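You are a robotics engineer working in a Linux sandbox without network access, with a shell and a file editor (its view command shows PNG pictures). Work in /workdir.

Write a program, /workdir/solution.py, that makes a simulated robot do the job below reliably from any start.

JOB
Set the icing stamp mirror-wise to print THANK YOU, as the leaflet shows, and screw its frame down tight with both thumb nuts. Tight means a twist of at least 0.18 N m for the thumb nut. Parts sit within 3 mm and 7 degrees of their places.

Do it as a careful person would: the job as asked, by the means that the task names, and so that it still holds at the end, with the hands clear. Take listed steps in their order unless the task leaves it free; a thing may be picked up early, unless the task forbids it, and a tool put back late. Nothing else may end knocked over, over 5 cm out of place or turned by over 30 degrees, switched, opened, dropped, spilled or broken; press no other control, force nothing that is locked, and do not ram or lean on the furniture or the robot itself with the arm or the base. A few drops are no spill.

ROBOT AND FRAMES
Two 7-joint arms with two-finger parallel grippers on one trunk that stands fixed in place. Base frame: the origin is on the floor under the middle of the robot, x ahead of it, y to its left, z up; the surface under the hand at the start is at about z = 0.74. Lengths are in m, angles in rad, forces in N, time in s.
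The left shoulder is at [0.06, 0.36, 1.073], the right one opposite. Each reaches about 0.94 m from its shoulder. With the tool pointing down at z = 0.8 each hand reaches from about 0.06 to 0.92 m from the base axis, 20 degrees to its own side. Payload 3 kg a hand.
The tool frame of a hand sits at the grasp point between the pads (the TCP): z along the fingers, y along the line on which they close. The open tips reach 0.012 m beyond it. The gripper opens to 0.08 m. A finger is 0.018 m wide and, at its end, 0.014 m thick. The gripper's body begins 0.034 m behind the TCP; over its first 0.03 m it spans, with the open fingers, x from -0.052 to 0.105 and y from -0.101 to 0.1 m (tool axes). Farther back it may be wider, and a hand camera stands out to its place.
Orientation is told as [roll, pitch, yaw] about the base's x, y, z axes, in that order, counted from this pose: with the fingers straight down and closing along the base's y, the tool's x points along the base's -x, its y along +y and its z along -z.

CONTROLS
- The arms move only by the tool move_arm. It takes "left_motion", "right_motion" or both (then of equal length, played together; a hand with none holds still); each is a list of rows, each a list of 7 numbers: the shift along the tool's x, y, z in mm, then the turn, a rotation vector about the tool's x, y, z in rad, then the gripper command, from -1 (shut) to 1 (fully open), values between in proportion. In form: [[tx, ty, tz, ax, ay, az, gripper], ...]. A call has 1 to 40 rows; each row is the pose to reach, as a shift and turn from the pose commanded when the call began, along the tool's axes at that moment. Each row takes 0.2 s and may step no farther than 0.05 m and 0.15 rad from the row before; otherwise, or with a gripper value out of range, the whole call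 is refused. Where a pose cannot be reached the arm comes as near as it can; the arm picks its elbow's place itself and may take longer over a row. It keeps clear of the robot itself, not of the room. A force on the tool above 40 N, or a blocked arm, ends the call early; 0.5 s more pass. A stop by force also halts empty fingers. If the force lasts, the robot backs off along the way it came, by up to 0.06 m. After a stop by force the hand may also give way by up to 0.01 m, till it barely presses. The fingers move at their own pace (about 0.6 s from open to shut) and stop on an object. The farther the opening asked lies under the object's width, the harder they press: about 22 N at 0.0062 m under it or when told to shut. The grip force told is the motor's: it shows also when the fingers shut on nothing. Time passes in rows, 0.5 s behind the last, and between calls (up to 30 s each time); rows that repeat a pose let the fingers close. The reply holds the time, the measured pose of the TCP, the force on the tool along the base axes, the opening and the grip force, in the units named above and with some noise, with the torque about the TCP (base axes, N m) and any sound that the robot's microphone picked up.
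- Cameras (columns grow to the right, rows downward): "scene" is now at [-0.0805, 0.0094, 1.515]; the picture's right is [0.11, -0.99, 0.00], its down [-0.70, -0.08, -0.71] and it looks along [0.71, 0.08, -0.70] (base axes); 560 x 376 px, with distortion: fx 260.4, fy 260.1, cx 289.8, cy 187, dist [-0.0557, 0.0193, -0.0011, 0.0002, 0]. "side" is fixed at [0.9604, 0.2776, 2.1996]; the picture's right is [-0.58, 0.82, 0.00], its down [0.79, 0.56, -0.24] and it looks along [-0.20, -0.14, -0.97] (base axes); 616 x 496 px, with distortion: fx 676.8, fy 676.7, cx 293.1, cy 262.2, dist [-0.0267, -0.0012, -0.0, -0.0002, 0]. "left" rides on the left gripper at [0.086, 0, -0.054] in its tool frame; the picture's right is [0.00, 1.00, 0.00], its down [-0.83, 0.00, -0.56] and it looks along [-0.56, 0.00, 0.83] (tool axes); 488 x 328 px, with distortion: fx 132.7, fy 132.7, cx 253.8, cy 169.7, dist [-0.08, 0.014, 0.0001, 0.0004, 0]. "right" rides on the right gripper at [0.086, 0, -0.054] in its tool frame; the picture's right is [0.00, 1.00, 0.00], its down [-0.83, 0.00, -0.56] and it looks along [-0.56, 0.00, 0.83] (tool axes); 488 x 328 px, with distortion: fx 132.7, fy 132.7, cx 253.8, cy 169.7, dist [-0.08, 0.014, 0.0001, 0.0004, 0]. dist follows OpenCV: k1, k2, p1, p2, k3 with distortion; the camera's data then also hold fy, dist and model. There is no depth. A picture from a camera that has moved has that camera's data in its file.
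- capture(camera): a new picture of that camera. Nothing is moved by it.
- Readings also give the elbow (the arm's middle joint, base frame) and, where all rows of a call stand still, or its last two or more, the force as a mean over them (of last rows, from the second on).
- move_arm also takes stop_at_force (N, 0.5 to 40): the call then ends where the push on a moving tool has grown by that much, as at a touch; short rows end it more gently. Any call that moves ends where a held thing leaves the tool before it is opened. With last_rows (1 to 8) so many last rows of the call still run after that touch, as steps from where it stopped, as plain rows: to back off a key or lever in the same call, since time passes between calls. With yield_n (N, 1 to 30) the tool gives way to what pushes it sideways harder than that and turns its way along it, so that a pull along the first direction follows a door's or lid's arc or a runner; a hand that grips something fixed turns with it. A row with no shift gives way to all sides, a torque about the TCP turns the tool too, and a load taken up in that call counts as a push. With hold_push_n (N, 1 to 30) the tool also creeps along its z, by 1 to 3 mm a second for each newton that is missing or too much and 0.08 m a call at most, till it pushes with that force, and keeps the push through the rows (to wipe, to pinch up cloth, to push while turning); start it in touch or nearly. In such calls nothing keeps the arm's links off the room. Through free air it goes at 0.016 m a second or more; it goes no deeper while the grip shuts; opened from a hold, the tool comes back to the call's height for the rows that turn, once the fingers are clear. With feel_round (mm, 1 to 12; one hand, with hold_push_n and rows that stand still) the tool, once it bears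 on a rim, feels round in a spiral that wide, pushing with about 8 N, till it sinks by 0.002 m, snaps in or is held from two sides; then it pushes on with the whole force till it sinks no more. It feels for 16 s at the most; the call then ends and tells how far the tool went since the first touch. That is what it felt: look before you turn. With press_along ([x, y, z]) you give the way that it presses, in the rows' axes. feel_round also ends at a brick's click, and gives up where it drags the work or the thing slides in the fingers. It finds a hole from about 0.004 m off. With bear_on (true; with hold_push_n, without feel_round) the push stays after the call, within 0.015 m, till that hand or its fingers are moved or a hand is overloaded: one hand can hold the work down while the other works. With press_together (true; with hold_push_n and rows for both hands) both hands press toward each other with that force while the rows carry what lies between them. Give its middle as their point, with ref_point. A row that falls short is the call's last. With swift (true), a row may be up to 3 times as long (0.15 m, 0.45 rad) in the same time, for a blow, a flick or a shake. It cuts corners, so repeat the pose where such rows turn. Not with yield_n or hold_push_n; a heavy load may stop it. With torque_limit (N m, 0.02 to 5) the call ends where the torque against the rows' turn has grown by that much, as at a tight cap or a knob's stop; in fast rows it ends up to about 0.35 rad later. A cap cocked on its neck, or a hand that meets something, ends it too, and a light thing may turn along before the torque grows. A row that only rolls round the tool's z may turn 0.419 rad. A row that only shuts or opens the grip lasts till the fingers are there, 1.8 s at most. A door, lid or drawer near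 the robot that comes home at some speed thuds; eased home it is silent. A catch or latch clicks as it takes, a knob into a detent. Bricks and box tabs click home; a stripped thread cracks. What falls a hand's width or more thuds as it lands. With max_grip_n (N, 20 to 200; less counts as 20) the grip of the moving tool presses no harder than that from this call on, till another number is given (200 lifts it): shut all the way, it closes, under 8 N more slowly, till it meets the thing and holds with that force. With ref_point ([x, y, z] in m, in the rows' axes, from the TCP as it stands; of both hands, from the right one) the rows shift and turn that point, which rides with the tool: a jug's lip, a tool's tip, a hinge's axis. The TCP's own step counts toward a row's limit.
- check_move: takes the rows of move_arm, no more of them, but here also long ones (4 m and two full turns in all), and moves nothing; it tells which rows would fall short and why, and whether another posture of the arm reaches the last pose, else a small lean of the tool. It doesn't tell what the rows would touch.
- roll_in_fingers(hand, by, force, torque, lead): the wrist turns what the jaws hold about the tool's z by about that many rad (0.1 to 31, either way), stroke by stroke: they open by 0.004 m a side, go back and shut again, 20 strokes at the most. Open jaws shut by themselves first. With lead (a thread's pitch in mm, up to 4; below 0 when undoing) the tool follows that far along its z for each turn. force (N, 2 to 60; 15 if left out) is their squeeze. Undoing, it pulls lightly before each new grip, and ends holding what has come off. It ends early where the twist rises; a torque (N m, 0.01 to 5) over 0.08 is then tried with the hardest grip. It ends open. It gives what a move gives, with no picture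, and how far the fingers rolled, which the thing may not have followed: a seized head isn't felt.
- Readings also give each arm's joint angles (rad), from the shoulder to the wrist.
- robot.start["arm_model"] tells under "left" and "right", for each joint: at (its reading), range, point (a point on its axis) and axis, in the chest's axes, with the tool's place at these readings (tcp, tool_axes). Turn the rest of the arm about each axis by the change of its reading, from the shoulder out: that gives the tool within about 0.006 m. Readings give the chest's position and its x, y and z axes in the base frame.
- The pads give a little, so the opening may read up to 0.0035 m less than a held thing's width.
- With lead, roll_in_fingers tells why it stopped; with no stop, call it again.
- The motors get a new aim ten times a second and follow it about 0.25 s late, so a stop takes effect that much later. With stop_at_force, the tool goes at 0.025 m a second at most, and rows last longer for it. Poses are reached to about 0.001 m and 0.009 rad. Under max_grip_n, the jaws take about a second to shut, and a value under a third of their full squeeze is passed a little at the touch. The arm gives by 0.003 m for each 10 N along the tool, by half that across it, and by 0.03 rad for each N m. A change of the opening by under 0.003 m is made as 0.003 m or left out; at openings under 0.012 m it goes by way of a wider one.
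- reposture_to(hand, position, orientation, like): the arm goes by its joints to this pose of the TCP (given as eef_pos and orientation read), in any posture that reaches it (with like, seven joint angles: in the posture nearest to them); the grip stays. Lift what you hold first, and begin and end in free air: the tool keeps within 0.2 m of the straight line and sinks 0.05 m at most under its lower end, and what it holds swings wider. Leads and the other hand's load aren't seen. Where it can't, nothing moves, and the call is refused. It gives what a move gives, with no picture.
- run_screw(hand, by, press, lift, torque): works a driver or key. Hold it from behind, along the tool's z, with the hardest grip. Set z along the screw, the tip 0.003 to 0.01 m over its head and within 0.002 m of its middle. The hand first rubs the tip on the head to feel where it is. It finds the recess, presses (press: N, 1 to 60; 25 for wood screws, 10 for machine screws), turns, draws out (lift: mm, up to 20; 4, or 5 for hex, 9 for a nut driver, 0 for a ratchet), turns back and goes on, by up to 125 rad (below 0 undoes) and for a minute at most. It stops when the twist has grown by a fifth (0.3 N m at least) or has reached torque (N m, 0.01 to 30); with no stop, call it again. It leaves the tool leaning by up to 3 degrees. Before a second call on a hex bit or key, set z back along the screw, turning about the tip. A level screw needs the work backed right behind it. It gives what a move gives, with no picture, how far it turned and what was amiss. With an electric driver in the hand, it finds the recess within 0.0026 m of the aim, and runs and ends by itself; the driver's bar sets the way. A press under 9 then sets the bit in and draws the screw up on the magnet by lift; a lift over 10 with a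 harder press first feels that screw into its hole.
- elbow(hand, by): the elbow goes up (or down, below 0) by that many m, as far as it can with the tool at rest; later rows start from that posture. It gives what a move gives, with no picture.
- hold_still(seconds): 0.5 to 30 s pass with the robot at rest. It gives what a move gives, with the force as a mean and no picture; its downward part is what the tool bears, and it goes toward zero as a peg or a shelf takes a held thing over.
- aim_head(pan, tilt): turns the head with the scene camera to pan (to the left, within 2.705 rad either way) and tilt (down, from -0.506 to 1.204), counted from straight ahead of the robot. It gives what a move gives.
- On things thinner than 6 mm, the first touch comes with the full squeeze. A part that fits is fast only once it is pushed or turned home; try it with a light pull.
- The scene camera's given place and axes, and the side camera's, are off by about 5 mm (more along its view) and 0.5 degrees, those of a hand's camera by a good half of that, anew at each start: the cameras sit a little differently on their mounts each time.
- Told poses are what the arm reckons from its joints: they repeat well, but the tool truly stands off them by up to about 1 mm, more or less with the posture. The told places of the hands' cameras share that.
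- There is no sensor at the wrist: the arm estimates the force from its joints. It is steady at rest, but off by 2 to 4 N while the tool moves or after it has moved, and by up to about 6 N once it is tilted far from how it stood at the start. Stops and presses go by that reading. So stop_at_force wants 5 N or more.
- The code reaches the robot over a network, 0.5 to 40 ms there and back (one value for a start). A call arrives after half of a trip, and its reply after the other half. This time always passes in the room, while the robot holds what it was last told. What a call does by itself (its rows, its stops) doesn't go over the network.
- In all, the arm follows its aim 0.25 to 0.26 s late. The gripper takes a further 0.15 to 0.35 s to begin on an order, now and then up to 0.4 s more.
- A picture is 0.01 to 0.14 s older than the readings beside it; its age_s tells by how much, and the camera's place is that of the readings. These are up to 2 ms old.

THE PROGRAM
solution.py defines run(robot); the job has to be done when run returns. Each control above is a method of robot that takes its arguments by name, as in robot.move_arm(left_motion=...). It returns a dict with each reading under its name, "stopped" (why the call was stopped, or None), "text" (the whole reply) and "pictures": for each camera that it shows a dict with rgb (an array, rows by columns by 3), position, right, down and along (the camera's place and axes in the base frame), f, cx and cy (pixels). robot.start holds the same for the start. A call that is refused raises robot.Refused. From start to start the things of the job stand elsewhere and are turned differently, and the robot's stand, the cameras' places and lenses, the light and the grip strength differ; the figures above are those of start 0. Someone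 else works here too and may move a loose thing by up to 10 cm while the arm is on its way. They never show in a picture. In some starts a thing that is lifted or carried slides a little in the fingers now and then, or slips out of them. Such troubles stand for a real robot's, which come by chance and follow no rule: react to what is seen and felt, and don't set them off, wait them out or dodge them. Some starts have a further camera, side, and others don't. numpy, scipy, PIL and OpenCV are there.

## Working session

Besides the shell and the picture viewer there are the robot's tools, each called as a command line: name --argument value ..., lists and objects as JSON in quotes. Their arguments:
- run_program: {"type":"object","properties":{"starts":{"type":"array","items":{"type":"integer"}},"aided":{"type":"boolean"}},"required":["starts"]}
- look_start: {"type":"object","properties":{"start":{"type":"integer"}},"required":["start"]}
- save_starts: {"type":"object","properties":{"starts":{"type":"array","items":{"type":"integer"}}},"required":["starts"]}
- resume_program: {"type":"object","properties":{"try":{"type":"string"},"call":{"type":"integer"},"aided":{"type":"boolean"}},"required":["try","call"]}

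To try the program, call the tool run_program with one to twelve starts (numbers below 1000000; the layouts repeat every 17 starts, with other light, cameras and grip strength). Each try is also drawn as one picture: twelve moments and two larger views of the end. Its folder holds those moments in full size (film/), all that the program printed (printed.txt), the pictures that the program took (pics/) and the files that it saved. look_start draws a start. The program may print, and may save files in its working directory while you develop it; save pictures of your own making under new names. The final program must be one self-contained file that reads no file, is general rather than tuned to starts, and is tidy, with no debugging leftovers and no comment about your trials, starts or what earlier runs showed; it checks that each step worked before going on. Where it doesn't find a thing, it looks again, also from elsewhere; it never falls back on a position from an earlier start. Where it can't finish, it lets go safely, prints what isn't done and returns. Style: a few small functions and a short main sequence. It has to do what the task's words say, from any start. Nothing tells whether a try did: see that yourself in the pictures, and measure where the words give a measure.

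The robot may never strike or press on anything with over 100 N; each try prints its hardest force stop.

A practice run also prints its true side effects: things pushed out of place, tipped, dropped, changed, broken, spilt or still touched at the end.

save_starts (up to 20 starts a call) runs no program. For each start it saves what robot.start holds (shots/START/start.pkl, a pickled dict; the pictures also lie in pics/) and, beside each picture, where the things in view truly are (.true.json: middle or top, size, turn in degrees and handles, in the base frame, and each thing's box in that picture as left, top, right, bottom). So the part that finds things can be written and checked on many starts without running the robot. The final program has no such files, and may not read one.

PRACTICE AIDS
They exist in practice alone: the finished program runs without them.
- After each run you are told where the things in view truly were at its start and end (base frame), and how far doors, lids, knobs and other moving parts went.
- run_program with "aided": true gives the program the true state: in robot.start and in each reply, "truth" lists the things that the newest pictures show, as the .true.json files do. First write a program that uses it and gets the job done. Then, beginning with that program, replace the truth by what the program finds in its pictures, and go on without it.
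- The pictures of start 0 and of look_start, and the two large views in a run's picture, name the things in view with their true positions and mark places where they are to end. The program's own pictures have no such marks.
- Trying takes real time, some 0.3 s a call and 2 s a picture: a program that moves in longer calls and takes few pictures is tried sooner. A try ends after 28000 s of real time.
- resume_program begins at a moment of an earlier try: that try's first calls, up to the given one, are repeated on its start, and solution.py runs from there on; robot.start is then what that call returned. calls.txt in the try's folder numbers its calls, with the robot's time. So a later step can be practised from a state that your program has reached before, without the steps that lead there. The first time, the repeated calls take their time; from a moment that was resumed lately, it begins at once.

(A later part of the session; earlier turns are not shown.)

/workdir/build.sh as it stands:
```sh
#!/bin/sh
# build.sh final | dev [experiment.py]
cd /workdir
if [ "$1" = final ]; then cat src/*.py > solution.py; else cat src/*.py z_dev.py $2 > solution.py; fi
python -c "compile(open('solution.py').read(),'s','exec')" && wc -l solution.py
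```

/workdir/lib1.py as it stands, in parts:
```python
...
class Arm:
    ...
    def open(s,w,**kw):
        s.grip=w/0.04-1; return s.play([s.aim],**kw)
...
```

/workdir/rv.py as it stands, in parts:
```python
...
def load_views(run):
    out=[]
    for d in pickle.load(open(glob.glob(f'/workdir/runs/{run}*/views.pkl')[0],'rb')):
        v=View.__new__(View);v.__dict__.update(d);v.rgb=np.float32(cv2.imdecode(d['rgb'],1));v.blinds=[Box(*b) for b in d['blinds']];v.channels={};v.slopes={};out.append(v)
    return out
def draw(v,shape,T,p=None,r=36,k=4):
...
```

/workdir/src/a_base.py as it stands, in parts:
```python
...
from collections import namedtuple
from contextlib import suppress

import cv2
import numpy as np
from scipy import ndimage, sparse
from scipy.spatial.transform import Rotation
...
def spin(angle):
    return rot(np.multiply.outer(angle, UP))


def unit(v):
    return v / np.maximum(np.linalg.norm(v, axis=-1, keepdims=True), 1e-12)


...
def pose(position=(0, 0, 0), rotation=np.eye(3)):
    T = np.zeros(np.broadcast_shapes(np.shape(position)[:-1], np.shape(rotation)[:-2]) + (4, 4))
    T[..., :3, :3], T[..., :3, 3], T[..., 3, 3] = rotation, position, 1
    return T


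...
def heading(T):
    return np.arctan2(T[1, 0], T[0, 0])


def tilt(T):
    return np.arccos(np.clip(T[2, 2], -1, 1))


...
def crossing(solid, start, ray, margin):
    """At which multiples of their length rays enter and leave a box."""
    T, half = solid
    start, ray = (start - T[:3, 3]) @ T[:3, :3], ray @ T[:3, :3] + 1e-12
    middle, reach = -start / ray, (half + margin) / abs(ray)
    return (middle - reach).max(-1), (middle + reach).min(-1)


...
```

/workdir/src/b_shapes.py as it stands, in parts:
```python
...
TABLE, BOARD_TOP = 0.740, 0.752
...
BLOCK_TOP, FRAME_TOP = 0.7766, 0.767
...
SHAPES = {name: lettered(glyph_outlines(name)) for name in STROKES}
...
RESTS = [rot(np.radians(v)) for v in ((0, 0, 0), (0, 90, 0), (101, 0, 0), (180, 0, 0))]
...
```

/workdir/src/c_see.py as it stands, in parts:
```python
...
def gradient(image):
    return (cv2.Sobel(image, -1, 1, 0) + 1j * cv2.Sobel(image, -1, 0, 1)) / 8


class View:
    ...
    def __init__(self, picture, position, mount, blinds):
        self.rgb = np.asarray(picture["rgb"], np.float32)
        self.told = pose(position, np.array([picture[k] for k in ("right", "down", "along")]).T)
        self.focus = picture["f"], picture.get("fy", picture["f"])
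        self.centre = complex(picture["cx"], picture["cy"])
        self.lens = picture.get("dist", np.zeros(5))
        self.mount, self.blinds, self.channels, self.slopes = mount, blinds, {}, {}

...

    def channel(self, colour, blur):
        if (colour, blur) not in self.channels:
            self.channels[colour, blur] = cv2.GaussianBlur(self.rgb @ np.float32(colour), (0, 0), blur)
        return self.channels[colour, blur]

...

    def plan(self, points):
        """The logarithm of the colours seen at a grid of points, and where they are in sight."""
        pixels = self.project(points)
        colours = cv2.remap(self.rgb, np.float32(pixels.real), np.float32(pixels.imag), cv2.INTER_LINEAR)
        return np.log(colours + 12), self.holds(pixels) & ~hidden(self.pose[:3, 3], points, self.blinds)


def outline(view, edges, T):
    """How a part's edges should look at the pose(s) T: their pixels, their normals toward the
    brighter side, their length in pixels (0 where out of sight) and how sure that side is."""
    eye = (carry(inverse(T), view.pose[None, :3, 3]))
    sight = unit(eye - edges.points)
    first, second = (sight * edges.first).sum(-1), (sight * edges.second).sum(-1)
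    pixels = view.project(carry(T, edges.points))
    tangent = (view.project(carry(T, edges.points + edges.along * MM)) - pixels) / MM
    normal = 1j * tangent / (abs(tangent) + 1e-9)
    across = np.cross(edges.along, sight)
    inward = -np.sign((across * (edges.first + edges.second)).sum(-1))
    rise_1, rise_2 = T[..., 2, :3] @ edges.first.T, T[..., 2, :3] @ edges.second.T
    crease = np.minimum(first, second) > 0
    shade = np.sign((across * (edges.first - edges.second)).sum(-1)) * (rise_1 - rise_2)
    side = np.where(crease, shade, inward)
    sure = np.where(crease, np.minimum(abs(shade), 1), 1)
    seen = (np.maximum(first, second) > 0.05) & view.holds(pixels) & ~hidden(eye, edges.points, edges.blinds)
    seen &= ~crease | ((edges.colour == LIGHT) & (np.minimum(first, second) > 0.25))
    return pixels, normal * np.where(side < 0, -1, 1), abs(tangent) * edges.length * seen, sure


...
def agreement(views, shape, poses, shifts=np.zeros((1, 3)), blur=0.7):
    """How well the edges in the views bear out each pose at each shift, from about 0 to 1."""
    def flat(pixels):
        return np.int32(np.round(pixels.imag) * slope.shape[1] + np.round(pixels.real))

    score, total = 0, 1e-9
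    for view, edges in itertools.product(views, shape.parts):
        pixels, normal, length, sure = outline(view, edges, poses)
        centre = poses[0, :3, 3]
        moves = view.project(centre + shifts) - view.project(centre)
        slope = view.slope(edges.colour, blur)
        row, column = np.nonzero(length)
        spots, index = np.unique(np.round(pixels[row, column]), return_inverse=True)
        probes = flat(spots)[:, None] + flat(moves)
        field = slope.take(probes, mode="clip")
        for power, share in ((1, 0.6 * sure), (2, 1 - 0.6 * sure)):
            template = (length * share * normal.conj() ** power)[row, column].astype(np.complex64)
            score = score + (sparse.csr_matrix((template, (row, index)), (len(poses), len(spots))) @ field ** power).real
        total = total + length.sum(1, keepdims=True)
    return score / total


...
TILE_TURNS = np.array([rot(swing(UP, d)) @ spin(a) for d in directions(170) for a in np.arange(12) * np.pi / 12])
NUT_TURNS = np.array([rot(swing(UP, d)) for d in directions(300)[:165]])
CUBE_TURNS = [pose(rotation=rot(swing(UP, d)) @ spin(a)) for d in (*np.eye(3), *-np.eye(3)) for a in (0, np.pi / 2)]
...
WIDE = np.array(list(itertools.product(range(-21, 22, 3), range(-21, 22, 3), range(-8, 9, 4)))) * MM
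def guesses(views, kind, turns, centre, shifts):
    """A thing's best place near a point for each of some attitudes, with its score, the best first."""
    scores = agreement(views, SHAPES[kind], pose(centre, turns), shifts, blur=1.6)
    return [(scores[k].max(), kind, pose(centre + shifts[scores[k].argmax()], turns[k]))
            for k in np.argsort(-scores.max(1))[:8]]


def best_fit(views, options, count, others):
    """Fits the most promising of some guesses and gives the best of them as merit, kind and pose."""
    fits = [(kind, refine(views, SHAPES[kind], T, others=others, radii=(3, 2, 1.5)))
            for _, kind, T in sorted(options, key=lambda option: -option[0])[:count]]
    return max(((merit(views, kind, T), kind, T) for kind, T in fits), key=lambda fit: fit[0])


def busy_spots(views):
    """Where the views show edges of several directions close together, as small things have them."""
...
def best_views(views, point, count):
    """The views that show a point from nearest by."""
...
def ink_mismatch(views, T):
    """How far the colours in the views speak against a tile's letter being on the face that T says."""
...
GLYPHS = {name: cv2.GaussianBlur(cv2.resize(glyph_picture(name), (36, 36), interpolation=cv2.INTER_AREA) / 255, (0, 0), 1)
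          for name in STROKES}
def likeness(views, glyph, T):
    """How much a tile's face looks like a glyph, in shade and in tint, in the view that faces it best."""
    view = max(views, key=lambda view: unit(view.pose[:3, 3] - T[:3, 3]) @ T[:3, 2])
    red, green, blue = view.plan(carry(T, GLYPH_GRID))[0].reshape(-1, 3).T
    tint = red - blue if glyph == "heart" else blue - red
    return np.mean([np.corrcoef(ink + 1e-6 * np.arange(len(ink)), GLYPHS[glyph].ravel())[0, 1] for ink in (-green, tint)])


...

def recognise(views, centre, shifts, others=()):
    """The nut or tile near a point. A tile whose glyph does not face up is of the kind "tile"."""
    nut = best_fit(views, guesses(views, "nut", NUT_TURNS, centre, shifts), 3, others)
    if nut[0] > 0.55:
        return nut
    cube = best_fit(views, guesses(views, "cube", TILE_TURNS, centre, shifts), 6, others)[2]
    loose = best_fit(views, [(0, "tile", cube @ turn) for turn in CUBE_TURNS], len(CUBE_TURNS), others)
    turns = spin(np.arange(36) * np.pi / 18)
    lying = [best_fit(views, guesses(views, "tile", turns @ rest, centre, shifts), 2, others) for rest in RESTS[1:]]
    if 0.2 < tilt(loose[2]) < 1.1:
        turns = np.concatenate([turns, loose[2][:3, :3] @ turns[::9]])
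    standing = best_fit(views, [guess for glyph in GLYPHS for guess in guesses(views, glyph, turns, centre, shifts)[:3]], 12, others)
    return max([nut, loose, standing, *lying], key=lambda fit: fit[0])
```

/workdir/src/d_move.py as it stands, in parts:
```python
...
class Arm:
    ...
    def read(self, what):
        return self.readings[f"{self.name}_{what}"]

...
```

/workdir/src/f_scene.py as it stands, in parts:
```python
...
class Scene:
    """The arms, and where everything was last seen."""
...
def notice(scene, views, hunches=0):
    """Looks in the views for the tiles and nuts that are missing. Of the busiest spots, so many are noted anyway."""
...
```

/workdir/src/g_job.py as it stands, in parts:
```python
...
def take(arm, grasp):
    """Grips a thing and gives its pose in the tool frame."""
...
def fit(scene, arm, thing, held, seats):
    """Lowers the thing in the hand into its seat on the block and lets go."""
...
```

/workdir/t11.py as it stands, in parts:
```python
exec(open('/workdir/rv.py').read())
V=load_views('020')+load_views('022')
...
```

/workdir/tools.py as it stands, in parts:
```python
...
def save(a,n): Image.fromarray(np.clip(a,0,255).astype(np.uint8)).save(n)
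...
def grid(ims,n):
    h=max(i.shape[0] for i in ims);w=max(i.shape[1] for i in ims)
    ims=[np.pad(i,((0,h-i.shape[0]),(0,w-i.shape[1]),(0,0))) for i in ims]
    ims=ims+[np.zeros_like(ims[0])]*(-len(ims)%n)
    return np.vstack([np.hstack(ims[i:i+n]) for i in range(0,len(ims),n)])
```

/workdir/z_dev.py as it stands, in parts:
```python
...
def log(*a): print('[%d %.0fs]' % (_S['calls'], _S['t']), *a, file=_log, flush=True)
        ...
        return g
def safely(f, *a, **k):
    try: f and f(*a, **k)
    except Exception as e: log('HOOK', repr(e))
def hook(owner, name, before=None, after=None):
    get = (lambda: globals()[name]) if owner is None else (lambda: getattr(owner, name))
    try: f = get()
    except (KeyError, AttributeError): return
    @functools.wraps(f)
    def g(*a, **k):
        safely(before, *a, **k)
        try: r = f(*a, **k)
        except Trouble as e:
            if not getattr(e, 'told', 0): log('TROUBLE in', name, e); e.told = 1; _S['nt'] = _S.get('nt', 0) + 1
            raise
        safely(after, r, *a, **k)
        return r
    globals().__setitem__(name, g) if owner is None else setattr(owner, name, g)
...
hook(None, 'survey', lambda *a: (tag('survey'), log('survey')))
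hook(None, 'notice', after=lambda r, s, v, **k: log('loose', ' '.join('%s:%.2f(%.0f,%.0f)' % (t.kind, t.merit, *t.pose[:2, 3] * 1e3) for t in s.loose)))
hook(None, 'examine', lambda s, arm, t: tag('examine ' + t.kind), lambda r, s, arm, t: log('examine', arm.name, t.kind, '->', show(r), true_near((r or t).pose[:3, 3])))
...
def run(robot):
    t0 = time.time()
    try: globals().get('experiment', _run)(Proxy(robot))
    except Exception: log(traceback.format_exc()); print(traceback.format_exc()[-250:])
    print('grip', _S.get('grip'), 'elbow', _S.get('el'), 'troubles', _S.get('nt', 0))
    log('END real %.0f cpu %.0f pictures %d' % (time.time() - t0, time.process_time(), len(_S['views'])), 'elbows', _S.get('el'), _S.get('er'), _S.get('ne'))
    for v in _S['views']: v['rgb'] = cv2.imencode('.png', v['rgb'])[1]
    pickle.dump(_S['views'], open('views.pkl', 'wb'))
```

run_program --starts '[0,1,2,3,8,10,12,16]' --aided true

```text
start 0: the program ran to its end; ended at 130 s after 98 calls; force stops 0; side effects: none; picture: runs/026_start0/film.png
truly, at the start (base frame, m): stamp block middle [0.751, 0.077, 0.771], turned 90.0 degrees; letter t tile middle [0.625, 0.406, 0.764], turned 47.0 degrees; letter h tile middle [0.524, 0.017, 0.75], turned 38.0 degrees; letter a tile middle [0.852, -0.027, 0.764], turned 162.0 degrees; letter n tile middle [0.852, 0.404, 0.764], turned -169.0 degrees; letter k tile middle [0.69, 0.387, 0.764], turned 93.0 degrees; heart tile middle [0.63, -0.111, 0.764], turned 24.0 degrees; letter y tile middle [0.856, -0.093, 0.764], turned -84.0 degrees; letter o tile middle [0.731, 0.274, 0.764], turned 31.0 degrees; letter u tile middle [0.751, -0.197, 0.758], turned -32.0 degrees; heart tile middle [0.784, 0.4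, 0.764], turned -60.0 degrees; stamp frame middle [0.614, 0.107, 0.771], turned -87.0 degrees; thumb nut middle [0.579, 0.34, 0.757], turned 149.0 degrees; thumb nut middle [0.577, -0.07, 0.757], turned -97.0 degrees; frame rest middle [0.614, 0.107, 0.758], turned -87.0 degrees; blue prep board middle [0.709, 0.113, 0.746], turned -87.0 degrees
truly, at the end (base frame, m): stamp block middle [0.751, 0.077, 0.771], turned 90.0 degrees; letter t tile middle [0.625, 0.406, 0.764], turned 47.0 degrees; letter h tile middle [0.524, 0.017, 0.75], turned 38.0 degrees; letter a tile middle [0.852, -0.027, 0.764], turned 162.0 degrees; letter n tile middle [0.852, 0.404, 0.764], turned -169.0 degrees; letter k tile middle [0.69, 0.387, 0.764], turned 93.0 degrees; heart tile middle [0.63, -0.111, 0.764], turned 24.0 degrees; letter y tile middle [0.856, -0.093, 0.764], turned -84.0 degrees; letter o tile middle [0.731, 0.274, 0.764], turned 31.0 degrees; letter u tile middle [0.751, -0.197, 0.758], turned -32.0 degrees; heart tile middle [0.784, 0.4, 0.764], turned -60.0 degrees; stamp frame middle [0.614, 0.107, 0.771], turned -87.0 degrees; thumb nut middle [0.579, 0.34, 0.757], turned 149.0 degrees; thumb nut middle [0.577, -0.07, 0.757], turned -97.0 degrees; blue prep board middle [0.709, 0.113, 0.746], turned -87.0 degrees; frame rest middle [0.614, 0.107, 0.758], turned -87.0 degrees
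truly, parts that move: door lever turns from 0 (shut) to 40 (open) degrees: -0 at the start, -0 to -0 on the way, -0 at the end
 **k)
             ~^^^^^^^^^
  File "solution.py", line 1132, in persist
    if attempt(scene, *arguments):
       ~~~~~~~^^^^^^^^^^^^^^^^^^^
  File "solution.py", line 1354, in prepare
    survey(scene, 0)
    ~~~~~~^^^^^^^^^^
  File "solution.py", line 1412, in g
    try: r = f(*a, **k)
             ~^^^^^^^^^
  File "solution.py", line 994, in survey
    notice(scene, views, hunches=18)
    ~~~~~~^^^^^^^^^^^^^^^^^^^^^^^^^^
  File "solution.py", line 1416, in g
    if after: after(r, *a, **k)
              ~~~~~^^^^^^^^^^^^
TypeError: <lambda>() got an unexpected keyword argument 'hunches'

grip 0.2 elbow 0.4129 troubles 0

start 1: the program ran to its end; ended at 137 s after 96 calls; force stops 0; side effects: none; picture: runs/026_start1/film.png
truly, at the start (base frame, m): stamp block middle [0.765, -0.055, 0.771], turned -90.0 degrees; letter t tile middle [0.548, 0.191, 0.764], turned -130.0 degrees; letter h tile middle [0.632, -0.27, 0.764], turned 163.0 degrees; letter a tile middle [0.892, -0.301, 0.751], turned -61.0 degrees; letter n tile middle [0.887, 0.124, 0.752], turned -19.0 degrees; letter k tile middle [0.719, 0.098, 0.764], turned 161.0 degrees; heart tile middle [0.527, -0.27, 0.752], turned 8.0 degrees; letter y tile middle [0.565, -0.191, 0.764], turned 3.0 degrees; letter o tile middle [0.635, 0.238, 0.764], turned 38.0 degrees; letter u tile middle [0.731, -0.332, 0.764], turned -162.0 degrees; heart tile middle [0.76, 0.242, 0.764], turned 60.0 degrees; stamp frame middle [0.61, -0.055, 0.771], turned -90.0 degrees; thumb nut middle [0.615, 0.179, 0.757], turned -169.0 degrees; thumb nut middle [0.8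, -0.361, 0.754], turned -9.0 degrees; frame rest middle [0.61, -0.055, 0.758], turned -90.0 degrees; blue prep board middle [0.705, -0.055, 0.746], turned -90.0 degrees
truly, at the end (base frame, m): stamp block middle [0.749, -0.055, 0.771], turned -90.0 degrees; letter t tile middle [0.548, 0.191, 0.764], turned -130.0 degrees; letter h tile middle [0.632, -0.27, 0.764], turned 163.0 degrees; letter a tile middle [0.892, -0.301, 0.751], turned -61.0 degrees; letter n tile middle [0.887, 0.124, 0.752], turned -19.0 degrees; letter k tile middle [0.719, 0.098, 0.764], turned 161.0 degrees; heart tile middle [0.527, -0.27, 0.752], turned 8.0 degrees; letter y tile middle [0.565, -0.191, 0.764], turned 3.0 degrees; letter o tile middle [0.635, 0.238, 0.764], turned 38.0 degrees; letter u tile middle [0.731, -0.332, 0.764], turned -162.0 degrees; heart tile middle [0.76, 0.242, 0.764], turned 60.0 degrees; stamp frame middle [0.61, -0.055, 0.771], turned -90.0 degrees; thumb nut middle [0.615, 0.179, 0.757], turned -169.0 degrees; thumb nut middle [0.8, -0.361, 0.754], turned -9.0 degrees; blue prep board middle [0.705, -0.055, 0.746], turned -90.0 degrees; frame rest middle [0.61, -0.055, 0.758], turned -90.0 degrees
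truly, parts that move: door lever turns from 0 (shut) to 40 (open) degrees: -0 at the start, -0 to -0 on the way, -0 at the end; door turns from 0 (shut) to 100 (open) degrees: 0 at the start, 0 to 0 on the way, 0 at the end
 **k)
             ~^^^^^^^^^
  File "solution.py", line 1132, in persist
    if attempt(scene, *arguments):
       ~~~~~~~^^^^^^^^^^^^^^^^^^^
  File "solution.py", line 1354, in prepare
    survey(scene, 0)
    ~~~~~~^^^^^^^^^^
  File "solution.py", line 1412, in g
    try: r = f(*a, **k)
             ~^^^^^^^^^
  File "solution.py", line 994, in survey
    notice(scene, views, hunches=18)
    ~~~~~~^^^^^^^^^^^^^^^^^^^^^^^^^^
  File "solution.py", line 1416, in g
    if after: after(r, *a, **k)
              ~~~~~^^^^^^^^^^^^
TypeError: <lambda>() got an unexpected keyword argument 'hunches'

grip 0.3 elbow 0.371 troubles 0

start 2: the program ran to its end; ended at 133 s after 100 calls; force stops 0; side effects: none; picture: runs/026_start2/film.png
truly, at the start (base frame, m): stamp block middle [0.76, 0.111, 0.771], turned -88.0 degrees; letter t tile middle [0.693, 0.404, 0.764], turned 10.0 degrees; letter h tile middle [0.681, -0.072, 0.764], turned -45.0 degrees; letter a tile middle [0.529, -0.082, 0.758], turned -118.0 degrees; letter n tile middle [0.652, 0.312, 0.764], turned -122.0 degrees; letter k tile middle [0.749, 0.352, 0.764], turned -52.0 degrees; heart tile middle [0.812, -0.172, 0.764], turned -175.0 degrees; letter y tile middle [0.619, -0.071, 0.764], turned -84.0 degrees; letter o tile middle [0.731, 0.304, 0.764], turned 116.0 degrees; letter u tile middle [0.747, -0.174, 0.764], turned -120.0 degrees; heart tile middle [0.616, 0.392, 0.764], turned -106.0 degrees; stamp frame middle [0.605, 0.107, 0.771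], turned -88.0 degrees; thumb nut middle [0.852, 0.215, 0.757], turned 14.0 degrees; thumb nut middle [0.648, -0.184, 0.757], turned 144.0 degrees; frame rest middle [0.605, 0.107, 0.758], turned -88.0 degrees; blue prep board middle [0.7, 0.109, 0.746], turned -88.0 degrees
truly, at the end (base frame, m): stamp block middle [0.76, 0.111, 0.771], turned -88.0 degrees; letter t tile middle [0.693, 0.404, 0.764], turned 10.0 degrees; letter h tile middle [0.681, -0.072, 0.764], turned -45.0 degrees; letter a tile middle [0.529, -0.082, 0.758], turned -118.0 degrees; letter n tile middle [0.652, 0.312, 0.764], turned -122.0 degrees; letter k tile middle [0.749, 0.352, 0.764], turned -52.0 degrees; heart tile middle [0.812, -0.172, 0.764], turned -175.0 degrees; letter y tile middle [0.619, -0.071, 0.764], turned -84.0 degrees; letter o tile middle [0.731, 0.304, 0.764], turned 116.0 degrees; letter u tile middle [0.747, -0.174, 0.764], turned -120.0 degrees; heart tile middle [0.616, 0.392, 0.764], turned -106.0 degrees; stamp frame middle [0.605, 0.107, 0.771], turned -88.0 degrees; thumb nut middle [0.852, 0.215, 0.757], turned 14.0 degrees; thumb nut middle [0.648, -0.184, 0.757], turned 144.0 degrees; blue prep board middle [0.7, 0.109, 0.746], turned -88.0 degrees; frame rest middle [0.605, 0.107, 0.758], turned -88.0 degrees
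truly, parts that move: door lever turns from 0 (shut) to 40 (open) degrees: -0 at the start, -0 to -0 on the way, -0 at the end
 **k)
             ~^^^^^^^^^
  File "solution.py", line 1132, in persist
    if attempt(scene, *arguments):
       ~~~~~~~^^^^^^^^^^^^^^^^^^^
  File "solution.py", line 1354, in prepare
    survey(scene, 0)
    ~~~~~~^^^^^^^^^^
  File "solution.py", line 1412, in g
    try: r = f(*a, **k)
             ~^^^^^^^^^
  File "solution.py", line 994, in survey
    notice(scene, views, hunches=18)
    ~~~~~~^^^^^^^^^^^^^^^^^^^^^^^^^^
  File "solution.py", line 1416, in g
    if after: after(r, *a, **k)
              ~~~~~^^^^^^^^^^^^
TypeError: <lambda>() got an unexpected keyword argument 'hunches'

grip 0.2 elbow 0.4089 troubles 0

start 3: the simulator could not run this start; take another

start 8: the program ran to its end; ended at 139 s after 104 calls; force stops 0; side effects: none; picture: runs/026_start8/film.png
truly, at the start (base frame, m): stamp block middle [0.763, 0.055, 0.771], turned -91.0 degrees; letter t tile middle [0.614, 0.262, 0.764], turned 113.0 degrees; letter h tile middle [0.799, -0.092, 0.764], turned -75.0 degrees; letter a tile middle [0.848, -0.074, 0.764], turned 116.0 degrees; letter n tile middle [0.606, 0.346, 0.764], turned -47.0 degrees; letter k tile middle [0.897, 0.225, 0.75], turned 157.0 degrees; heart tile middle [0.676, -0.097, 0.764], turned 82.0 degrees; letter y tile middle [0.526, 0.05, 0.752], turned 179.0 degrees; letter o tile middle [0.597, 0.2, 0.764], turned 81.0 degrees; letter u tile middle [0.747, -0.293, 0.752], turned -82.0 degrees; heart tile middle [0.701, 0.211, 0.764], turned -108.0 degrees; stamp frame middle [0.608, 0.058, 0.771], turned -91.0 degrees; thumb nut middle [0.796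, 0.32, 0.757], turned -97.0 degrees; thumb nut middle [0.862, 0.021, 0.757], turned 63.0 degrees; frame rest middle [0.608, 0.058, 0.758], turned -91.0 degrees; blue prep board middle [0.703, 0.056, 0.746], turned -91.0 degrees
truly, at the end (base frame, m): stamp block middle [0.748, 0.055, 0.771], turned -91.0 degrees; letter t tile middle [0.614, 0.262, 0.764], turned 113.0 degrees; letter h tile middle [0.799, -0.092, 0.764], turned -75.0 degrees; letter a tile middle [0.848, -0.074, 0.764], turned 116.0 degrees; letter n tile middle [0.606, 0.346, 0.764], turned -47.0 degrees; letter k tile middle [0.897, 0.225, 0.75], turned 157.0 degrees; heart tile middle [0.676, -0.097, 0.764], turned 82.0 degrees; letter y tile middle [0.526, 0.05, 0.752], turned 179.0 degrees; letter o tile middle [0.597, 0.2, 0.764], turned 81.0 degrees; letter u tile middle [0.747, -0.293, 0.752], turned -82.0 degrees; heart tile middle [0.701, 0.211, 0.764], turned -108.0 degrees; stamp frame middle [0.608, 0.058, 0.771], turned -91.0 degrees; thumb nut middle [0.796, 0.32, 0.757], turned -97.0 degrees; thumb nut middle [0.862, 0.021, 0.757], turned 63.0 degrees; blue prep board middle [0.703, 0.056, 0.746], turned -91.0 degrees; frame rest middle [0.608, 0.058, 0.758], turned -91.0 degrees
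truly, parts that move: door lever turns from 0 (shut) to 40 (open) degrees: -0 at the start, -0 to -0 on the way, -0 at the end; door turns from 0 (shut) to 100 (open) degrees: 0 at the start, 0 to 0 on the way, 0 at the end
 **k)
             ~^^^^^^^^^
  File "solution.py", line 1132, in persist
    if attempt(scene, *arguments):
       ~~~~~~~^^^^^^^^^^^^^^^^^^^
  File "solution.py", line 1354, in prepare
    survey(scene, 0)
    ~~~~~~^^^^^^^^^^
  File "solution.py", line 1412, in g
    try: r = f(*a, **k)
             ~^^^^^^^^^
  File "solution.py", line 994, in survey
    notice(scene, views, hunches=18)
    ~~~~~~^^^^^^^^^^^^^^^^^^^^^^^^^^
  File "solution.py", line 1416, in g
    if after: after(r, *a, **k)
              ~~~~~^^^^^^^^^^^^
TypeError: <lambda>() got an unexpected keyword argument 'hunches'

grip 0.3 elbow 0.3979 troubles 0

start 10: the program ran to its end; ended at 129 s after 93 calls; force stops 0; side effects: none; picture: runs/026_start10/film.png
truly, at the start (base frame, m): stamp block middle [0.741, 0.042, 0.771], turned -98.0 degrees; letter t tile middle [0.706, 0.197, 0.764], turned -10.0 degrees; letter h tile middle [0.838, -0.006, 0.764], turned 70.0 degrees; letter a tile middle [0.891, -0.163, 0.75], turned 43.0 degrees; letter n tile middle [0.712, -0.121, 0.764], turned -106.0 degrees; letter k tile middle [0.82, 0.268, 0.764], turned -17.0 degrees; heart tile middle [0.651, -0.226, 0.764], turned 91.0 degrees; letter y tile middle [0.635, -0.144, 0.764], turned -83.0 degrees; letter o tile middle [0.549, 0.252, 0.764], turned -135.0 degrees; letter u tile middle [0.697, -0.335, 0.752], turned 68.0 degrees; heart tile middle [0.618, 0.266, 0.764], turned -5.0 degrees; stamp frame middle [0.608, 0.017, 0.771], turned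 -92.0 degrees; thumb nut middle [0.75, 0.307, 0.757], turned -178.0 degrees; thumb nut middle [0.829, -0.119, 0.757], turned -141.0 degrees; frame rest middle [0.608, 0.017, 0.758], turned -92.0 degrees; blue prep board middle [0.703, 0.014, 0.746], turned -92.0 degrees
truly, at the end (base frame, m): stamp block middle [0.741, 0.042, 0.771], turned -98.0 degrees; letter t tile middle [0.706, 0.197, 0.764], turned -10.0 degrees; letter h tile middle [0.838, -0.006, 0.764], turned 70.0 degrees; letter a tile middle [0.891, -0.163, 0.75], turned 43.0 degrees; letter n tile middle [0.712, -0.121, 0.764], turned -106.0 degrees; letter k tile middle [0.82, 0.268, 0.764], turned -17.0 degrees; heart tile middle [0.651, -0.226, 0.764], turned 91.0 degrees; letter y tile middle [0.635, -0.144, 0.764], turned -83.0 degrees; letter o tile middle [0.549, 0.252, 0.764], turned -135.0 degrees; letter u tile middle [0.697, -0.335, 0.752], turned 68.0 degrees; heart tile middle [0.618, 0.266, 0.764], turned -5.0 degrees; stamp frame middle [0.608, 0.017, 0.771], turned -92.0 degrees; thumb nut middle [0.75, 0.307, 0.757], turned -178.0 degrees; thumb nut middle [0.829, -0.119, 0.757], turned -141.0 degrees; blue prep board middle [0.703, 0.014, 0.746], turned -92.0 degrees; door lever middle [0.389, 0.622, 1.021], turned to -0.0 degrees (shut 0.0, open 40.0)
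truly, parts that move: door lever turns from 0 (shut) to 40 (open) degrees: -0 at the start, -0 to -0 on the way, -0 at the end; door turns from 0 (shut) to 100 (open) degrees: 0 at the start, 0 to 0 on the way, 0 at the end
 **k)
             ~^^^^^^^^^
  File "solution.py", line 1132, in persist
    if attempt(scene, *arguments):
       ~~~~~~~^^^^^^^^^^^^^^^^^^^
  File "solution.py", line 1354, in prepare
    survey(scene, 0)
    ~~~~~~^^^^^^^^^^
  File "solution.py", line 1412, in g
    try: r = f(*a, **k)
             ~^^^^^^^^^
  File "solution.py", line 994, in survey
    notice(scene, views, hunches=18)
    ~~~~~~^^^^^^^^^^^^^^^^^^^^^^^^^^
  File "solution.py", line 1416, in g
    if after: after(r, *a, **k)
              ~~~~~^^^^^^^^^^^^
TypeError: <lambda>() got an unexpected keyword argument 'hunches'

grip 0.2 elbow 0.3791 troubles 0

start 12: the program ran to its end; ended at 133 s after 100 calls; force stops 0; side effects: none; picture: runs/026_start12/film.png
truly, at the start (base frame, m): stamp block middle [0.774, 0.044, 0.771], turned 79.0 degrees; letter t tile middle [0.694, 0.238, 0.764], turned 17.0 degrees; letter h tile middle [0.838, -0.317, 0.751], turned -6.0 degrees; letter a tile middle [0.731, -0.111, 0.764], turned -30.0 degrees; letter n tile middle [0.86, 0.285, 0.764], turned 36.0 degrees; letter k tile middle [0.571, 0.19, 0.764], turned -128.0 degrees; heart tile middle [0.716, -0.168, 0.764], turned -112.0 degrees; letter y tile middle [0.574, -0.271, 0.764], turned 40.0 degrees; letter o tile middle [0.676, 0.194, 0.764], turned 69.0 degrees; letter u tile middle [0.765, -0.255, 0.764], turned -106.0 degrees; heart tile middle [0.801, 0.288, 0.764], turned -36.0 degrees; stamp frame middle [0.615, 0.007, 0.771], turned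 -90.0 degrees; thumb nut middle [0.569, 0.254, 0.757], turned -163.0 degrees; thumb nut middle [0.613, -0.19, 0.757], turned -146.0 degrees; frame rest middle [0.615, 0.007, 0.758], turned -90.0 degrees; blue prep board middle [0.71, 0.008, 0.746], turned -90.0 degrees
truly, at the end (base frame, m): stamp block middle [0.753, 0.047, 0.771], turned 80.0 degrees; letter t tile middle [0.694, 0.238, 0.764], turned 17.0 degrees; letter h tile middle [0.838, -0.317, 0.751], turned -6.0 degrees; letter a tile middle [0.731, -0.111, 0.764], turned -30.0 degrees; letter n tile middle [0.86, 0.285, 0.764], turned 36.0 degrees; letter k tile middle [0.571, 0.19, 0.764], turned -128.0 degrees; heart tile middle [0.716, -0.168, 0.764], turned -112.0 degrees; letter y tile middle [0.574, -0.271, 0.764], turned 40.0 degrees; letter o tile middle [0.676, 0.194, 0.764], turned 69.0 degrees; letter u tile middle [0.765, -0.255, 0.764], turned -106.0 degrees; heart tile middle [0.801, 0.288, 0.764], turned -36.0 degrees; stamp frame middle [0.615, 0.007, 0.771], turned -90.0 degrees; thumb nut middle [0.569, 0.254, 0.757], turned -163.0 degrees; thumb nut middle [0.613, -0.19, 0.757], turned -146.0 degrees; blue prep board middle [0.71, 0.008, 0.746], turned -90.0 degrees; icing stamp leaflet middle [1.018, -0.009, 0.873], turned -96.0 degrees
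truly, parts that move: door lever turns from 0 (shut) to 40 (open) degrees: -0 at the start, -0 to -0 on the way, -0 at the end; door turns from 0 (shut) to 100 (open) degrees: 0 at the start, 0 to 0 on the way, 0 at the end
 **k)
             ~^^^^^^^^^
  File "solution.py", line 1132, in persist
    if attempt(scene, *arguments):
       ~~~~~~~^^^^^^^^^^^^^^^^^^^
  File "solution.py", line 1354, in prepare
    survey(scene, 0)
    ~~~~~~^^^^^^^^^^
  File "solution.py", line 1412, in g
    try: r = f(*a, **k)
             ~^^^^^^^^^
  File "solution.py", line 994, in survey
    notice(scene, views, hunches=18)
    ~~~~~~^^^^^^^^^^^^^^^^^^^^^^^^^^
  File "solution.py", line 1416, in g
    if after: after(r, *a, **k)
              ~~~~~^^^^^^^^^^^^
TypeError: <lambda>() got an unexpected keyword argument 'hunches'

grip 0.2 elbow 0.381 troubles 0

start 16: the program ran to its end; ended at 141 s after 99 calls; force stops 0; side effects: none; picture: runs/026_start16/film.png
truly, at the start (base frame, m): stamp block middle [0.767, -0.052, 0.771], turned -92.0 degrees; letter t tile middle [0.81, 0.18, 0.764], turned -6.0 degrees; letter h tile middle [0.851, -0.393, 0.751], turned 7.0 degrees; letter a tile middle [0.866, -0.19, 0.764], turned -100.0 degrees; letter n tile middle [0.67, 0.235, 0.764], turned -135.0 degrees; letter k tile middle [0.867, -0.102, 0.764], turned -111.0 degrees; heart tile middle [0.823, -0.21, 0.764], turned 6.0 degrees; letter y tile middle [0.87, -0.055, 0.764], turned 134.0 degrees; letter o tile middle [0.566, 0.179, 0.764], turned -170.0 degrees; letter u tile middle [0.754, -0.329, 0.764], turned 2.0 degrees; heart tile middle [0.778, 0.269, 0.75], turned 94.0 degrees; stamp frame middle [0.612, -0.047, 0.771], turned -92.0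 degrees; thumb nut middle [0.743, 0.135, 0.757], turned -165.0 degrees; thumb nut middle [0.69, -0.203, 0.757], turned -129.0 degrees; frame rest middle [0.612, -0.047, 0.758], turned -92.0 degrees; blue prep board middle [0.707, -0.05, 0.746], turned -92.0 degrees
truly, at the end (base frame, m): stamp block middle [0.746, -0.052, 0.771], turned -92.0 degrees; letter t tile middle [0.81, 0.18, 0.764], turned -6.0 degrees; letter h tile middle [0.851, -0.393, 0.751], turned 7.0 degrees; letter a tile middle [0.866, -0.19, 0.764], turned -100.0 degrees; letter n tile middle [0.67, 0.235, 0.764], turned -135.0 degrees; letter k tile middle [0.867, -0.102, 0.764], turned -111.0 degrees; heart tile middle [0.823, -0.21, 0.764], turned 6.0 degrees; letter y tile middle [0.87, -0.055, 0.764], turned 134.0 degrees; letter o tile middle [0.566, 0.179, 0.764], turned -170.0 degrees; letter u tile middle [0.754, -0.329, 0.764], turned 2.0 degrees; heart tile middle [0.778, 0.269, 0.75], turned 94.0 degrees; stamp frame middle [0.612, -0.047, 0.771], turned -92.0 degrees; thumb nut middle [0.743, 0.135, 0.757], turned -165.0 degrees; thumb nut middle [0.69, -0.203, 0.757], turned -129.0 degrees; blue prep board middle [0.707, -0.05, 0.746], turned -92.0 degrees; frame rest middle [0.612, -0.047, 0.758], turned -92.0 degrees
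truly, parts that move: door lever turns from 0 (shut) to 40 (open) degrees: -0 at the start, -0 to -0 on the way, -0 at the end; door turns from 0 (shut) to 100 (open) degrees: 0 at the start, 0 to 0 on the way, 0 at the end
 **k)
             ~^^^^^^^^^
  File "solution.py", line 1132, in persist
    if attempt(scene, *arguments):
       ~~~~~~~^^^^^^^^^^^^^^^^^^^
  File "solution.py", line 1354, in prepare
    survey(scene, 0)
    ~~~~~~^^^^^^^^^^
  File "solution.py", line 1412, in g
    try: r = f(*a, **k)
             ~^^^^^^^^^
  File "solution.py", line 994, in survey
    notice(scene, views, hunches=18)
    ~~~~~~^^^^^^^^^^^^^^^^^^^^^^^^^^
  File "solution.py", line 1416, in g
    if after: after(r, *a, **k)
              ~~~~~^^^^^^^^^^^^
TypeError: <lambda>() got an unexpected keyword argument 'hunches'

grip 0.2 elbow 0.3741 troubles 0
```

```bash
cd /workdir && python - <<'E'
s=open('z_dev.py').read()
s=s.replace("        if before: before(*a, **k)\n","        safely(before, *a, **k)\n").replace("        if after: after(r, *a, **k)\n","        safely(after, r, *a, **k)\n")
s=s.replace("def hook(owner","def safely(f, *a, **k):\n    try: f and f(*a, **k)\n    except Exception as e: log('HOOK', repr(e))\ndef hook(owner")
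s=s.replace("after=lambda r, s, v: log('loose'","after=lambda r, s, v, **k: log('loose'").replace("print(traceback.format_exc()[-600:])","print(traceback.format_exc()[-250:])")
open('z_dev.py','w').write(s)
E
./build.sh dev; ls runs | tail -12; for d in runs/026*; do echo $d; grep -h "END\|drawn\|TROUBLE" $d/log.txt | cut -c1-200; done; free -m; df -h /workdir | tail -1; du -sh runs
```

```text
1484 solution.py
022_start15
023_start15
024_start15
025_start0
026_start0
026_start1
026_start10
026_start12
026_start16
026_start2
026_start3
026_start8
runs/026_start0
[40 58s] drawn (750.9 76.9 776.6 yaw -89.7 tilt 0.0) TRUE stamp block d=[ 0.1  0.1 -5.6] yaw 90.0 tilt 0
[98 130s] END real 1106 cpu 216 pictures 26 elbows 0.4129 -0.4168 24
runs/026_start1
[49 76s] drawn (748.4 -56.6 776.6 yaw -90.0 tilt 0.0) TRUE stamp block d=[ 0.6  1.6 -5.6] yaw -90.0 tilt 0
[96 137s] END real 822 cpu 121 pictures 28 elbows 0.371 -0.376 13
runs/026_start10
[39 59s] drawn (741.3 42.2 776.6 yaw -98.5 tilt 0.0) TRUE stamp block d=[-0.3 -0.2 -5.6] yaw -98.0 tilt 0
[93 129s] END real 1134 cpu 237 pictures 26 elbows 0.3791 -0.3711 19
runs/026_start12
[49 71s] drawn (753.2 46.6 776.6 yaw -100.2 tilt 0.0) TRUE stamp block d=[-0.2  0.4 -5.6] yaw 80.0 tilt 0
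[100 133s] END real 1144 cpu 239 pictures 28 elbows 0.381 -0.3689 19
runs/026_start16
[52 81s] drawn (745.2 -52.0 776.6 yaw -91.8 tilt 0.0) TRUE stamp block d=[ 0.8  0.  -5.6] yaw -92.0 tilt 0
[99 141s] END real 1175 cpu 263 pictures 28 elbows 0.3741 -0.3961 16
runs/026_start2
[39 58s] drawn (760.0 111.3 776.6 yaw -88.4 tilt 0.0) TRUE stamp block d=[ 0.  -0.3 -5.6] yaw -88.0 tilt 0
[100 133s] END real 1135 cpu 227 pictures 26 elbows 0.4089 -0.367 26
runs/026_start3
[48 72s] drawn (742.8 45.5 776.6 yaw -90.3 tilt 0.0) TRUE stamp block d=[ 0.2 -0.5 -5.6] yaw -90.0 tilt 0
runs/026_start8
[48 72s] drawn (748.9 55.5 776.6 yaw -91.1 tilt 0.0) TRUE stamp block d=[-0.9 -0.5 -5.6] yaw -91.0 tilt 0
[104 139s] END real 1163 cpu 231 pictures 28 elbows 0.3979 -0.3889 23
               total        used        free      shared  buff/cache   available
Mem:            3984         318        3749          13          81        3666
Swap:              0           0           0
/dev/vda        252G  2.6G   79G   4% /
1.2G	runs
```

```bash
cd /workdir && (dmesg 2>/dev/null | tail -5); tail -n 3 runs/026_start3/log.txt | cut -c1-200; cat runs/026_start3/printed.txt | tail -5; cat > t12.py <<'E'
exec(open('/workdir/rv.py').read())
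import resource,cProfile,pstats
run=sys.argv[1]
V=load_views(run);S=[v for v in V if v.tag=='survey']
def tp(word,z):
    t=[t for v in V for t in v.truth if word in t['name']][-1];y=np.radians(t['yaw']);y=y if y<0 else y-np.pi
    return pose([*t['centre'][:2],z],spin(y))
s=Scene.__new__(Scene);s.loose,s.fitted,s.framed=[],[],False
s.board,s.block,s.frame=tp('board',BOARD_TOP),tp('block',BLOCK_TOP),tp('stamp frame',FRAME_TOP);s.frame_rest=s.frame
print('rss before',resource.getrusage(0).ru_maxrss/1e3)
t0=time.process_time();pr=cProfile.Profile();pr.enable();notice(s,S,18);pr.disable()
print('cpu',time.process_time()-t0,'rss',resource.getrusage(0).ru_maxrss/1e3)
tr={(t['name'],tuple(t['centre'])) for v in S for t in v.truth if 'tile' in t['name'] or 'nut' in t['name']}
for t in s.loose:
    n,c=min(tr,key=lambda x:np.linalg.norm(np.array(x[1])-t.pose[:3,3]));print('%s:%.2f>%s(%.0f)'%(t.kind,t.merit,n.replace('letter ','').replace(' tile',''),np.linalg.norm(np.array(c)-t.pose[:3,3])*1e3),end=' ')
print()
if len(sys.argv)>2: pstats.Stats(pr).sort_stats('tottime').print_stats(12)
E
export OMP_NUM_THREADS=1 OPENBLAS_NUM_THREADS=1; python t12.py 026_start8 p | cut -c1-400
```

```text
[48 72s] survey
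[102 138s]   locate BOARD 16 0.77 moved [2.92 2.65 0.  ] -0.07
[102 138s]   locate FRAME 16 0.88 moved [2.21 4.67 0.  ] 0.04
rss before 161.892
cpu 181.86122413799998 rss 648.756
A:1.06>a(2) O:0.66>o(2) H:1.08>h(2) tile:0.08>n(14) nut:0.88>thumb nut(1) nut:0.88>thumb nut(2) T:0.68>t(2) heart:1.10>heart(2) tile:0.65>k(2) tile:0.03>u(10) heart:1.15>heart(2) Y:0.53>y(2) tile:0.03>n(64) tile:0.02>heart(113) tile:0.02>u(124) tile:0.02>k(58) 
         29894566 function calls (29832272 primitive calls) in 183.322 seconds

   Ordered by: internal time
   List reduced from 307 to 12 due to restriction <12>

   ncalls  tottime  percall  cumtime  percall filename:lineno(function)
     7592   64.105    0.008   64.105    0.008 {built-in method scipy.sparse._sparsetools.csr_matvecs}
  1437345   23.349    0.000   23.349    0.000 {method 'reduce' of 'numpy.ufunc' objects}
     1863   22.768    0.012  135.588    0.073 /workdir/src/c_see.py:172(agreement)
   242568   10.034    0.000   13.984    0.000 /workdir/src/c_see.py:24(project)
   453636    9.829    0.000   30.771    0.000 /workdir/src/a_base.py:96(crossing)
    44468    5.069    0.000   44.251    0.001 /workdir/src/c_see.py:60(outline)
    93292    3.736    0.000   34.912    0.000 /workdir/src/a_base.py:104(hidden)
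    16532    3.220    0.000   30.154    0.002 /workdir/src/c_see.py:81(find_edges)
   302453    2.455    0.000    3.030    0.000 /workdir/src/a_base.py:59(carry)
    30544    2.450    0.000    2.450    0.000 {built-in method scipy.ndimage._nd_image.geometric_transform}
    14417    2.414    0.000    2.414    0.000 {method 'argsort' of 'numpy.ndarray' objects}
   370845    2.401    0.000    2.401    0.000 /workdir/src/a_base.py:19(rot)
```

```bash
cd /workdir && cp -r src src_bak1 && python - <<'E'
def sub(path,a,b):
    s=open(path).read();assert s.count(a)==1,(path,a,s.count(a));open(path,'w').write(s.replace(a,b))
def between(path,a,b,new):
    s=open(path).read();i=s.index(a);j=s.index(b,i) if b else len(s);open(path,'w').write(s[:i]+new+s[j:])
A='src/a_base.py';C='src/c_see.py'
sub(A,'from contextlib import suppress\n','from contextlib import suppress\nfrom functools import lru_cache, reduce\n')
sub(A,'from scipy import ndimage, sparse','from scipy import ndimage')
sub(A,'''def unit(v):
    return v / np.maximum(np.linalg.norm(v, axis=-1, keepdims=True), 1e-12)
''','''def dot(a, b):
    return np.einsum("...k,...k", a, b)


def unit(v):
    return v / np.sqrt(dot(v, v) + 1e-24)[..., None]
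''')
sub(A,'''    return (middle - reach).max(-1), (middle + reach).min(-1)''','''    return reduce(np.maximum, (middle - reach).T).T, reduce(np.minimum, (middle + reach).T).T''')
sub(C,'self.mount, self.blinds, self.channels, self.slopes = mount, blinds, {}, {}','self.mount, self.blinds = mount, blinds')
between(C,'    def channel(self','    def plan(self','''    @lru_cache(maxsize=48)
    def channel(self, colour, blur):
        return cv2.GaussianBlur(self.rgb @ np.float32(colour), (0, 0), blur)

    @lru_cache(maxsize=32)
    def slope(self, colour, blur):
        """Which way a colour grows at each pixel, as a complex number that is about 1 long at an edge."""
        slope = gradient(self.channel(colour, blur))
        return slope / np.hypot(abs(slope), np.float32(2.5 / blur))

''')
sub(C,'(sight * edges.first).sum(-1), (sight * edges.second).sum(-1)','dot(sight, edges.first), dot(sight, edges.second)')
sub(C,'-np.sign((across * (edges.first + edges.second)).sum(-1))','-np.sign(dot(across, edges.first + edges.second))')
sub(C,'np.sign((across * (edges.first - edges.second)).sum(-1))','np.sign(dot(across, edges.first - edges.second))')
between(C,'        probes = flat(spots)[:, None]','        total = total +','''        field = slope.take(flat(spots)[:, None] + flat(moves), mode="clip")
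        for power, share in ((1, 0.6 * sure), (2, 1 - 0.6 * sure)):
            weights = (length * share)[row, column] * normal[row, column] ** power
            for part in (np.real, np.imag):
                template = np.bincount(row * len(spots) + index, part(weights), len(poses) * len(spots))
                score = score + np.float32(template).reshape(len(poses), -1) @ part(field ** power).copy()
''')
between(C,'    cube = best_fit(views, guesses(views, "cube"',None,'''    turns = spin(np.arange(36) * np.pi / 18)
    standing = best_glyph(views, turns, centre, shifts, others)
    if standing[0] > 0.85:
        return standing
    cube = best_fit(views, guesses(views, "cube", TILE_TURNS, centre, shifts), 6, others)[2]
    loose = best_fit(views, [(0, "tile", cube @ turn) for turn in CUBE_TURNS], len(CUBE_TURNS), others)
    fits = [best_fit(views, guesses(views, "tile", turns @ rest, centre, shifts), 2, others) for rest in RESTS[1:]]
    if 0.2 < tilt(loose[2]) < 1.1:
        fits.append(best_glyph(views, loose[2][:3, :3] @ turns[::9], centre, shifts, others))
    return max([nut, loose, standing, *fits], key=lambda fit: fit[0])
''')
sub(C,'def recognise(','''def best_glyph(views, turns, centre, shifts, others):
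    options = [guess for glyph in GLYPHS for guess in guesses(views, glyph, turns, centre, shifts)[:3]]
    return best_fit(views, options, 12, others)


def recognise(''')
E
sed -i 's/v.channels={};v.slopes={};//' rv.py
export OMP_NUM_THREADS=1 OPENBLAS_NUM_THREADS=1; python t12.py 026_start8 p | cut -c1-400
```

```text
rss before 161.976
cpu 133.371726203 rss 547.764
A:1.06>a(2) O:0.66>o(2) H:1.08>h(2) tile:0.08>n(14) nut:0.88>thumb nut(1) nut:0.88>thumb nut(2) T:0.68>t(2) heart:1.10>heart(2) tile:0.65>k(2) tile:0.03>u(10) heart:1.15>heart(2) Y:0.53>y(2) tile:0.03>n(64) tile:0.02>heart(113) tile:0.02>u(124) tile:0.02>k(58) 
         20919955 function calls (20918461 primitive calls) in 135.520 seconds

   Ordered by: internal time
   List reduced from 249 to 12 due to restriction <12>

   ncalls  tottime  percall  cumtime  percall filename:lineno(function)
     1835   63.946    0.035   93.894    0.051 /workdir/src/c_see.py:170(agreement)
   236216    9.681    0.000   13.512    0.000 /workdir/src/c_see.py:24(project)
   445716    9.551    0.000   13.782    0.000 /workdir/src/a_base.py:101(crossing)
    43492    4.014    0.000   29.489    0.001 /workdir/src/c_see.py:58(outline)
    91116    3.609    0.000   17.792    0.000 /workdir/src/a_base.py:109(hidden)
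   891432    3.552    0.000    3.552    0.000 {built-in method _functools.reduce}
    15956    3.207    0.000   27.524    0.002 /workdir/src/c_see.py:79(find_edges)
    58286    2.507    0.000    2.507    0.000 {method 'copy' of 'numpy.ndarray' objects}
   294173    2.397    0.000    2.948    0.000 /workdir/src/a_base.py:64(carry)
    29680    2.361    0.000    2.361    0.000 {built-in method scipy.ndimage._nd_image.geometric_transform}
   361357    2.348    0.000    2.348    0.000 /workdir/src/a_base.py:20(rot)
    14325    2.238    0.000    2.238    0.000 {method 'argsort' of 'numpy.ndarray' objects}
```

```bash
cd /workdir && cat > t13.py <<'E'
exec(open('/workdir/rv.py').read())
import tracemalloc,resource
V=load_views('026_start8');S=[v for v in V if v.tag=='survey']
def m(name,f):
    tracemalloc.start();t=time.process_time();r=f();print(name,'%.1fs'%(time.process_time()-t),[x//1000000 for x in tracemalloc.get_traced_memory()],resource.getrusage(0).ru_maxrss//1000);tracemalloc.stop();return r
sp=m('busy',lambda:busy_spots(S));print(len(sp))
N=np.array([0.606,0.346,0.762]);q=sp[np.linalg.norm(sp-N,axis=1).argmin()];c=np.r_[q[:2],0.757];close=best_views(S,c,4);print((c-N)*1e3)
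m('nut',lambda:guesses(close,'nut',NUT_TURNS,c,WIDE))
m('cube',lambda:guesses(close,'cube',TILE_TURNS,c,WIDE))
turns=spin(np.arange(36)*np.pi/18)
g=m('glyph',lambda:guesses(close,'N',turns,c,WIDE));print([(round(s,2),((T[:3,3]-N)*1e3).round(),round(np.degrees(heading(T)))) for s,_,T in g[:4]])
f=m('rec',lambda:recognise(close,c,WIDE));print(f[:2],(f[2][:3,3]-N)*1e3)
T=pose(N,spin(np.radians(-47)));b=best_fit(close,[(0,'N',T)],1,());print(b[:2],agreement(close,SHAPES['N'],b[2][None]),ink_mismatch(close,b[2]),likeness(close,'N',b[2]))
save(grid([draw(v,SHAPES['N'],b[2],k=4) for v in close]+[draw(v,None,b[2],k=4) for v in close],4),'v/a.png')
E
export OMP_NUM_THREADS=1 OPENBLAS_NUM_THREADS=1; python t13.py
```

```text
busy 1.4s [0, 75] 239
39
[-0.5 -0.  -5. ]
nut 0.1s [15, 20] 239
cube 0.7s [7, 123] 307
glyph 0.1s [7, 13] 307
[(np.float64(0.34), array([-0., -0., -1.]), 130), (np.float64(0.34), array([-0., -0., -1.]), -50), (np.float64(0.31), array([-0., -0.,  3.]), -40), (np.float64(0.31), array([-0., -0.,  3.]), 140)]
rec 5.1s [41, 159] 359
(np.float64(0.6412437957855199), 'N') [-0.1   0.47  0.59]
(np.float64(0.6368335372620963), 'N') [[0.44]] 0.027823636 0.7978897853966649
```

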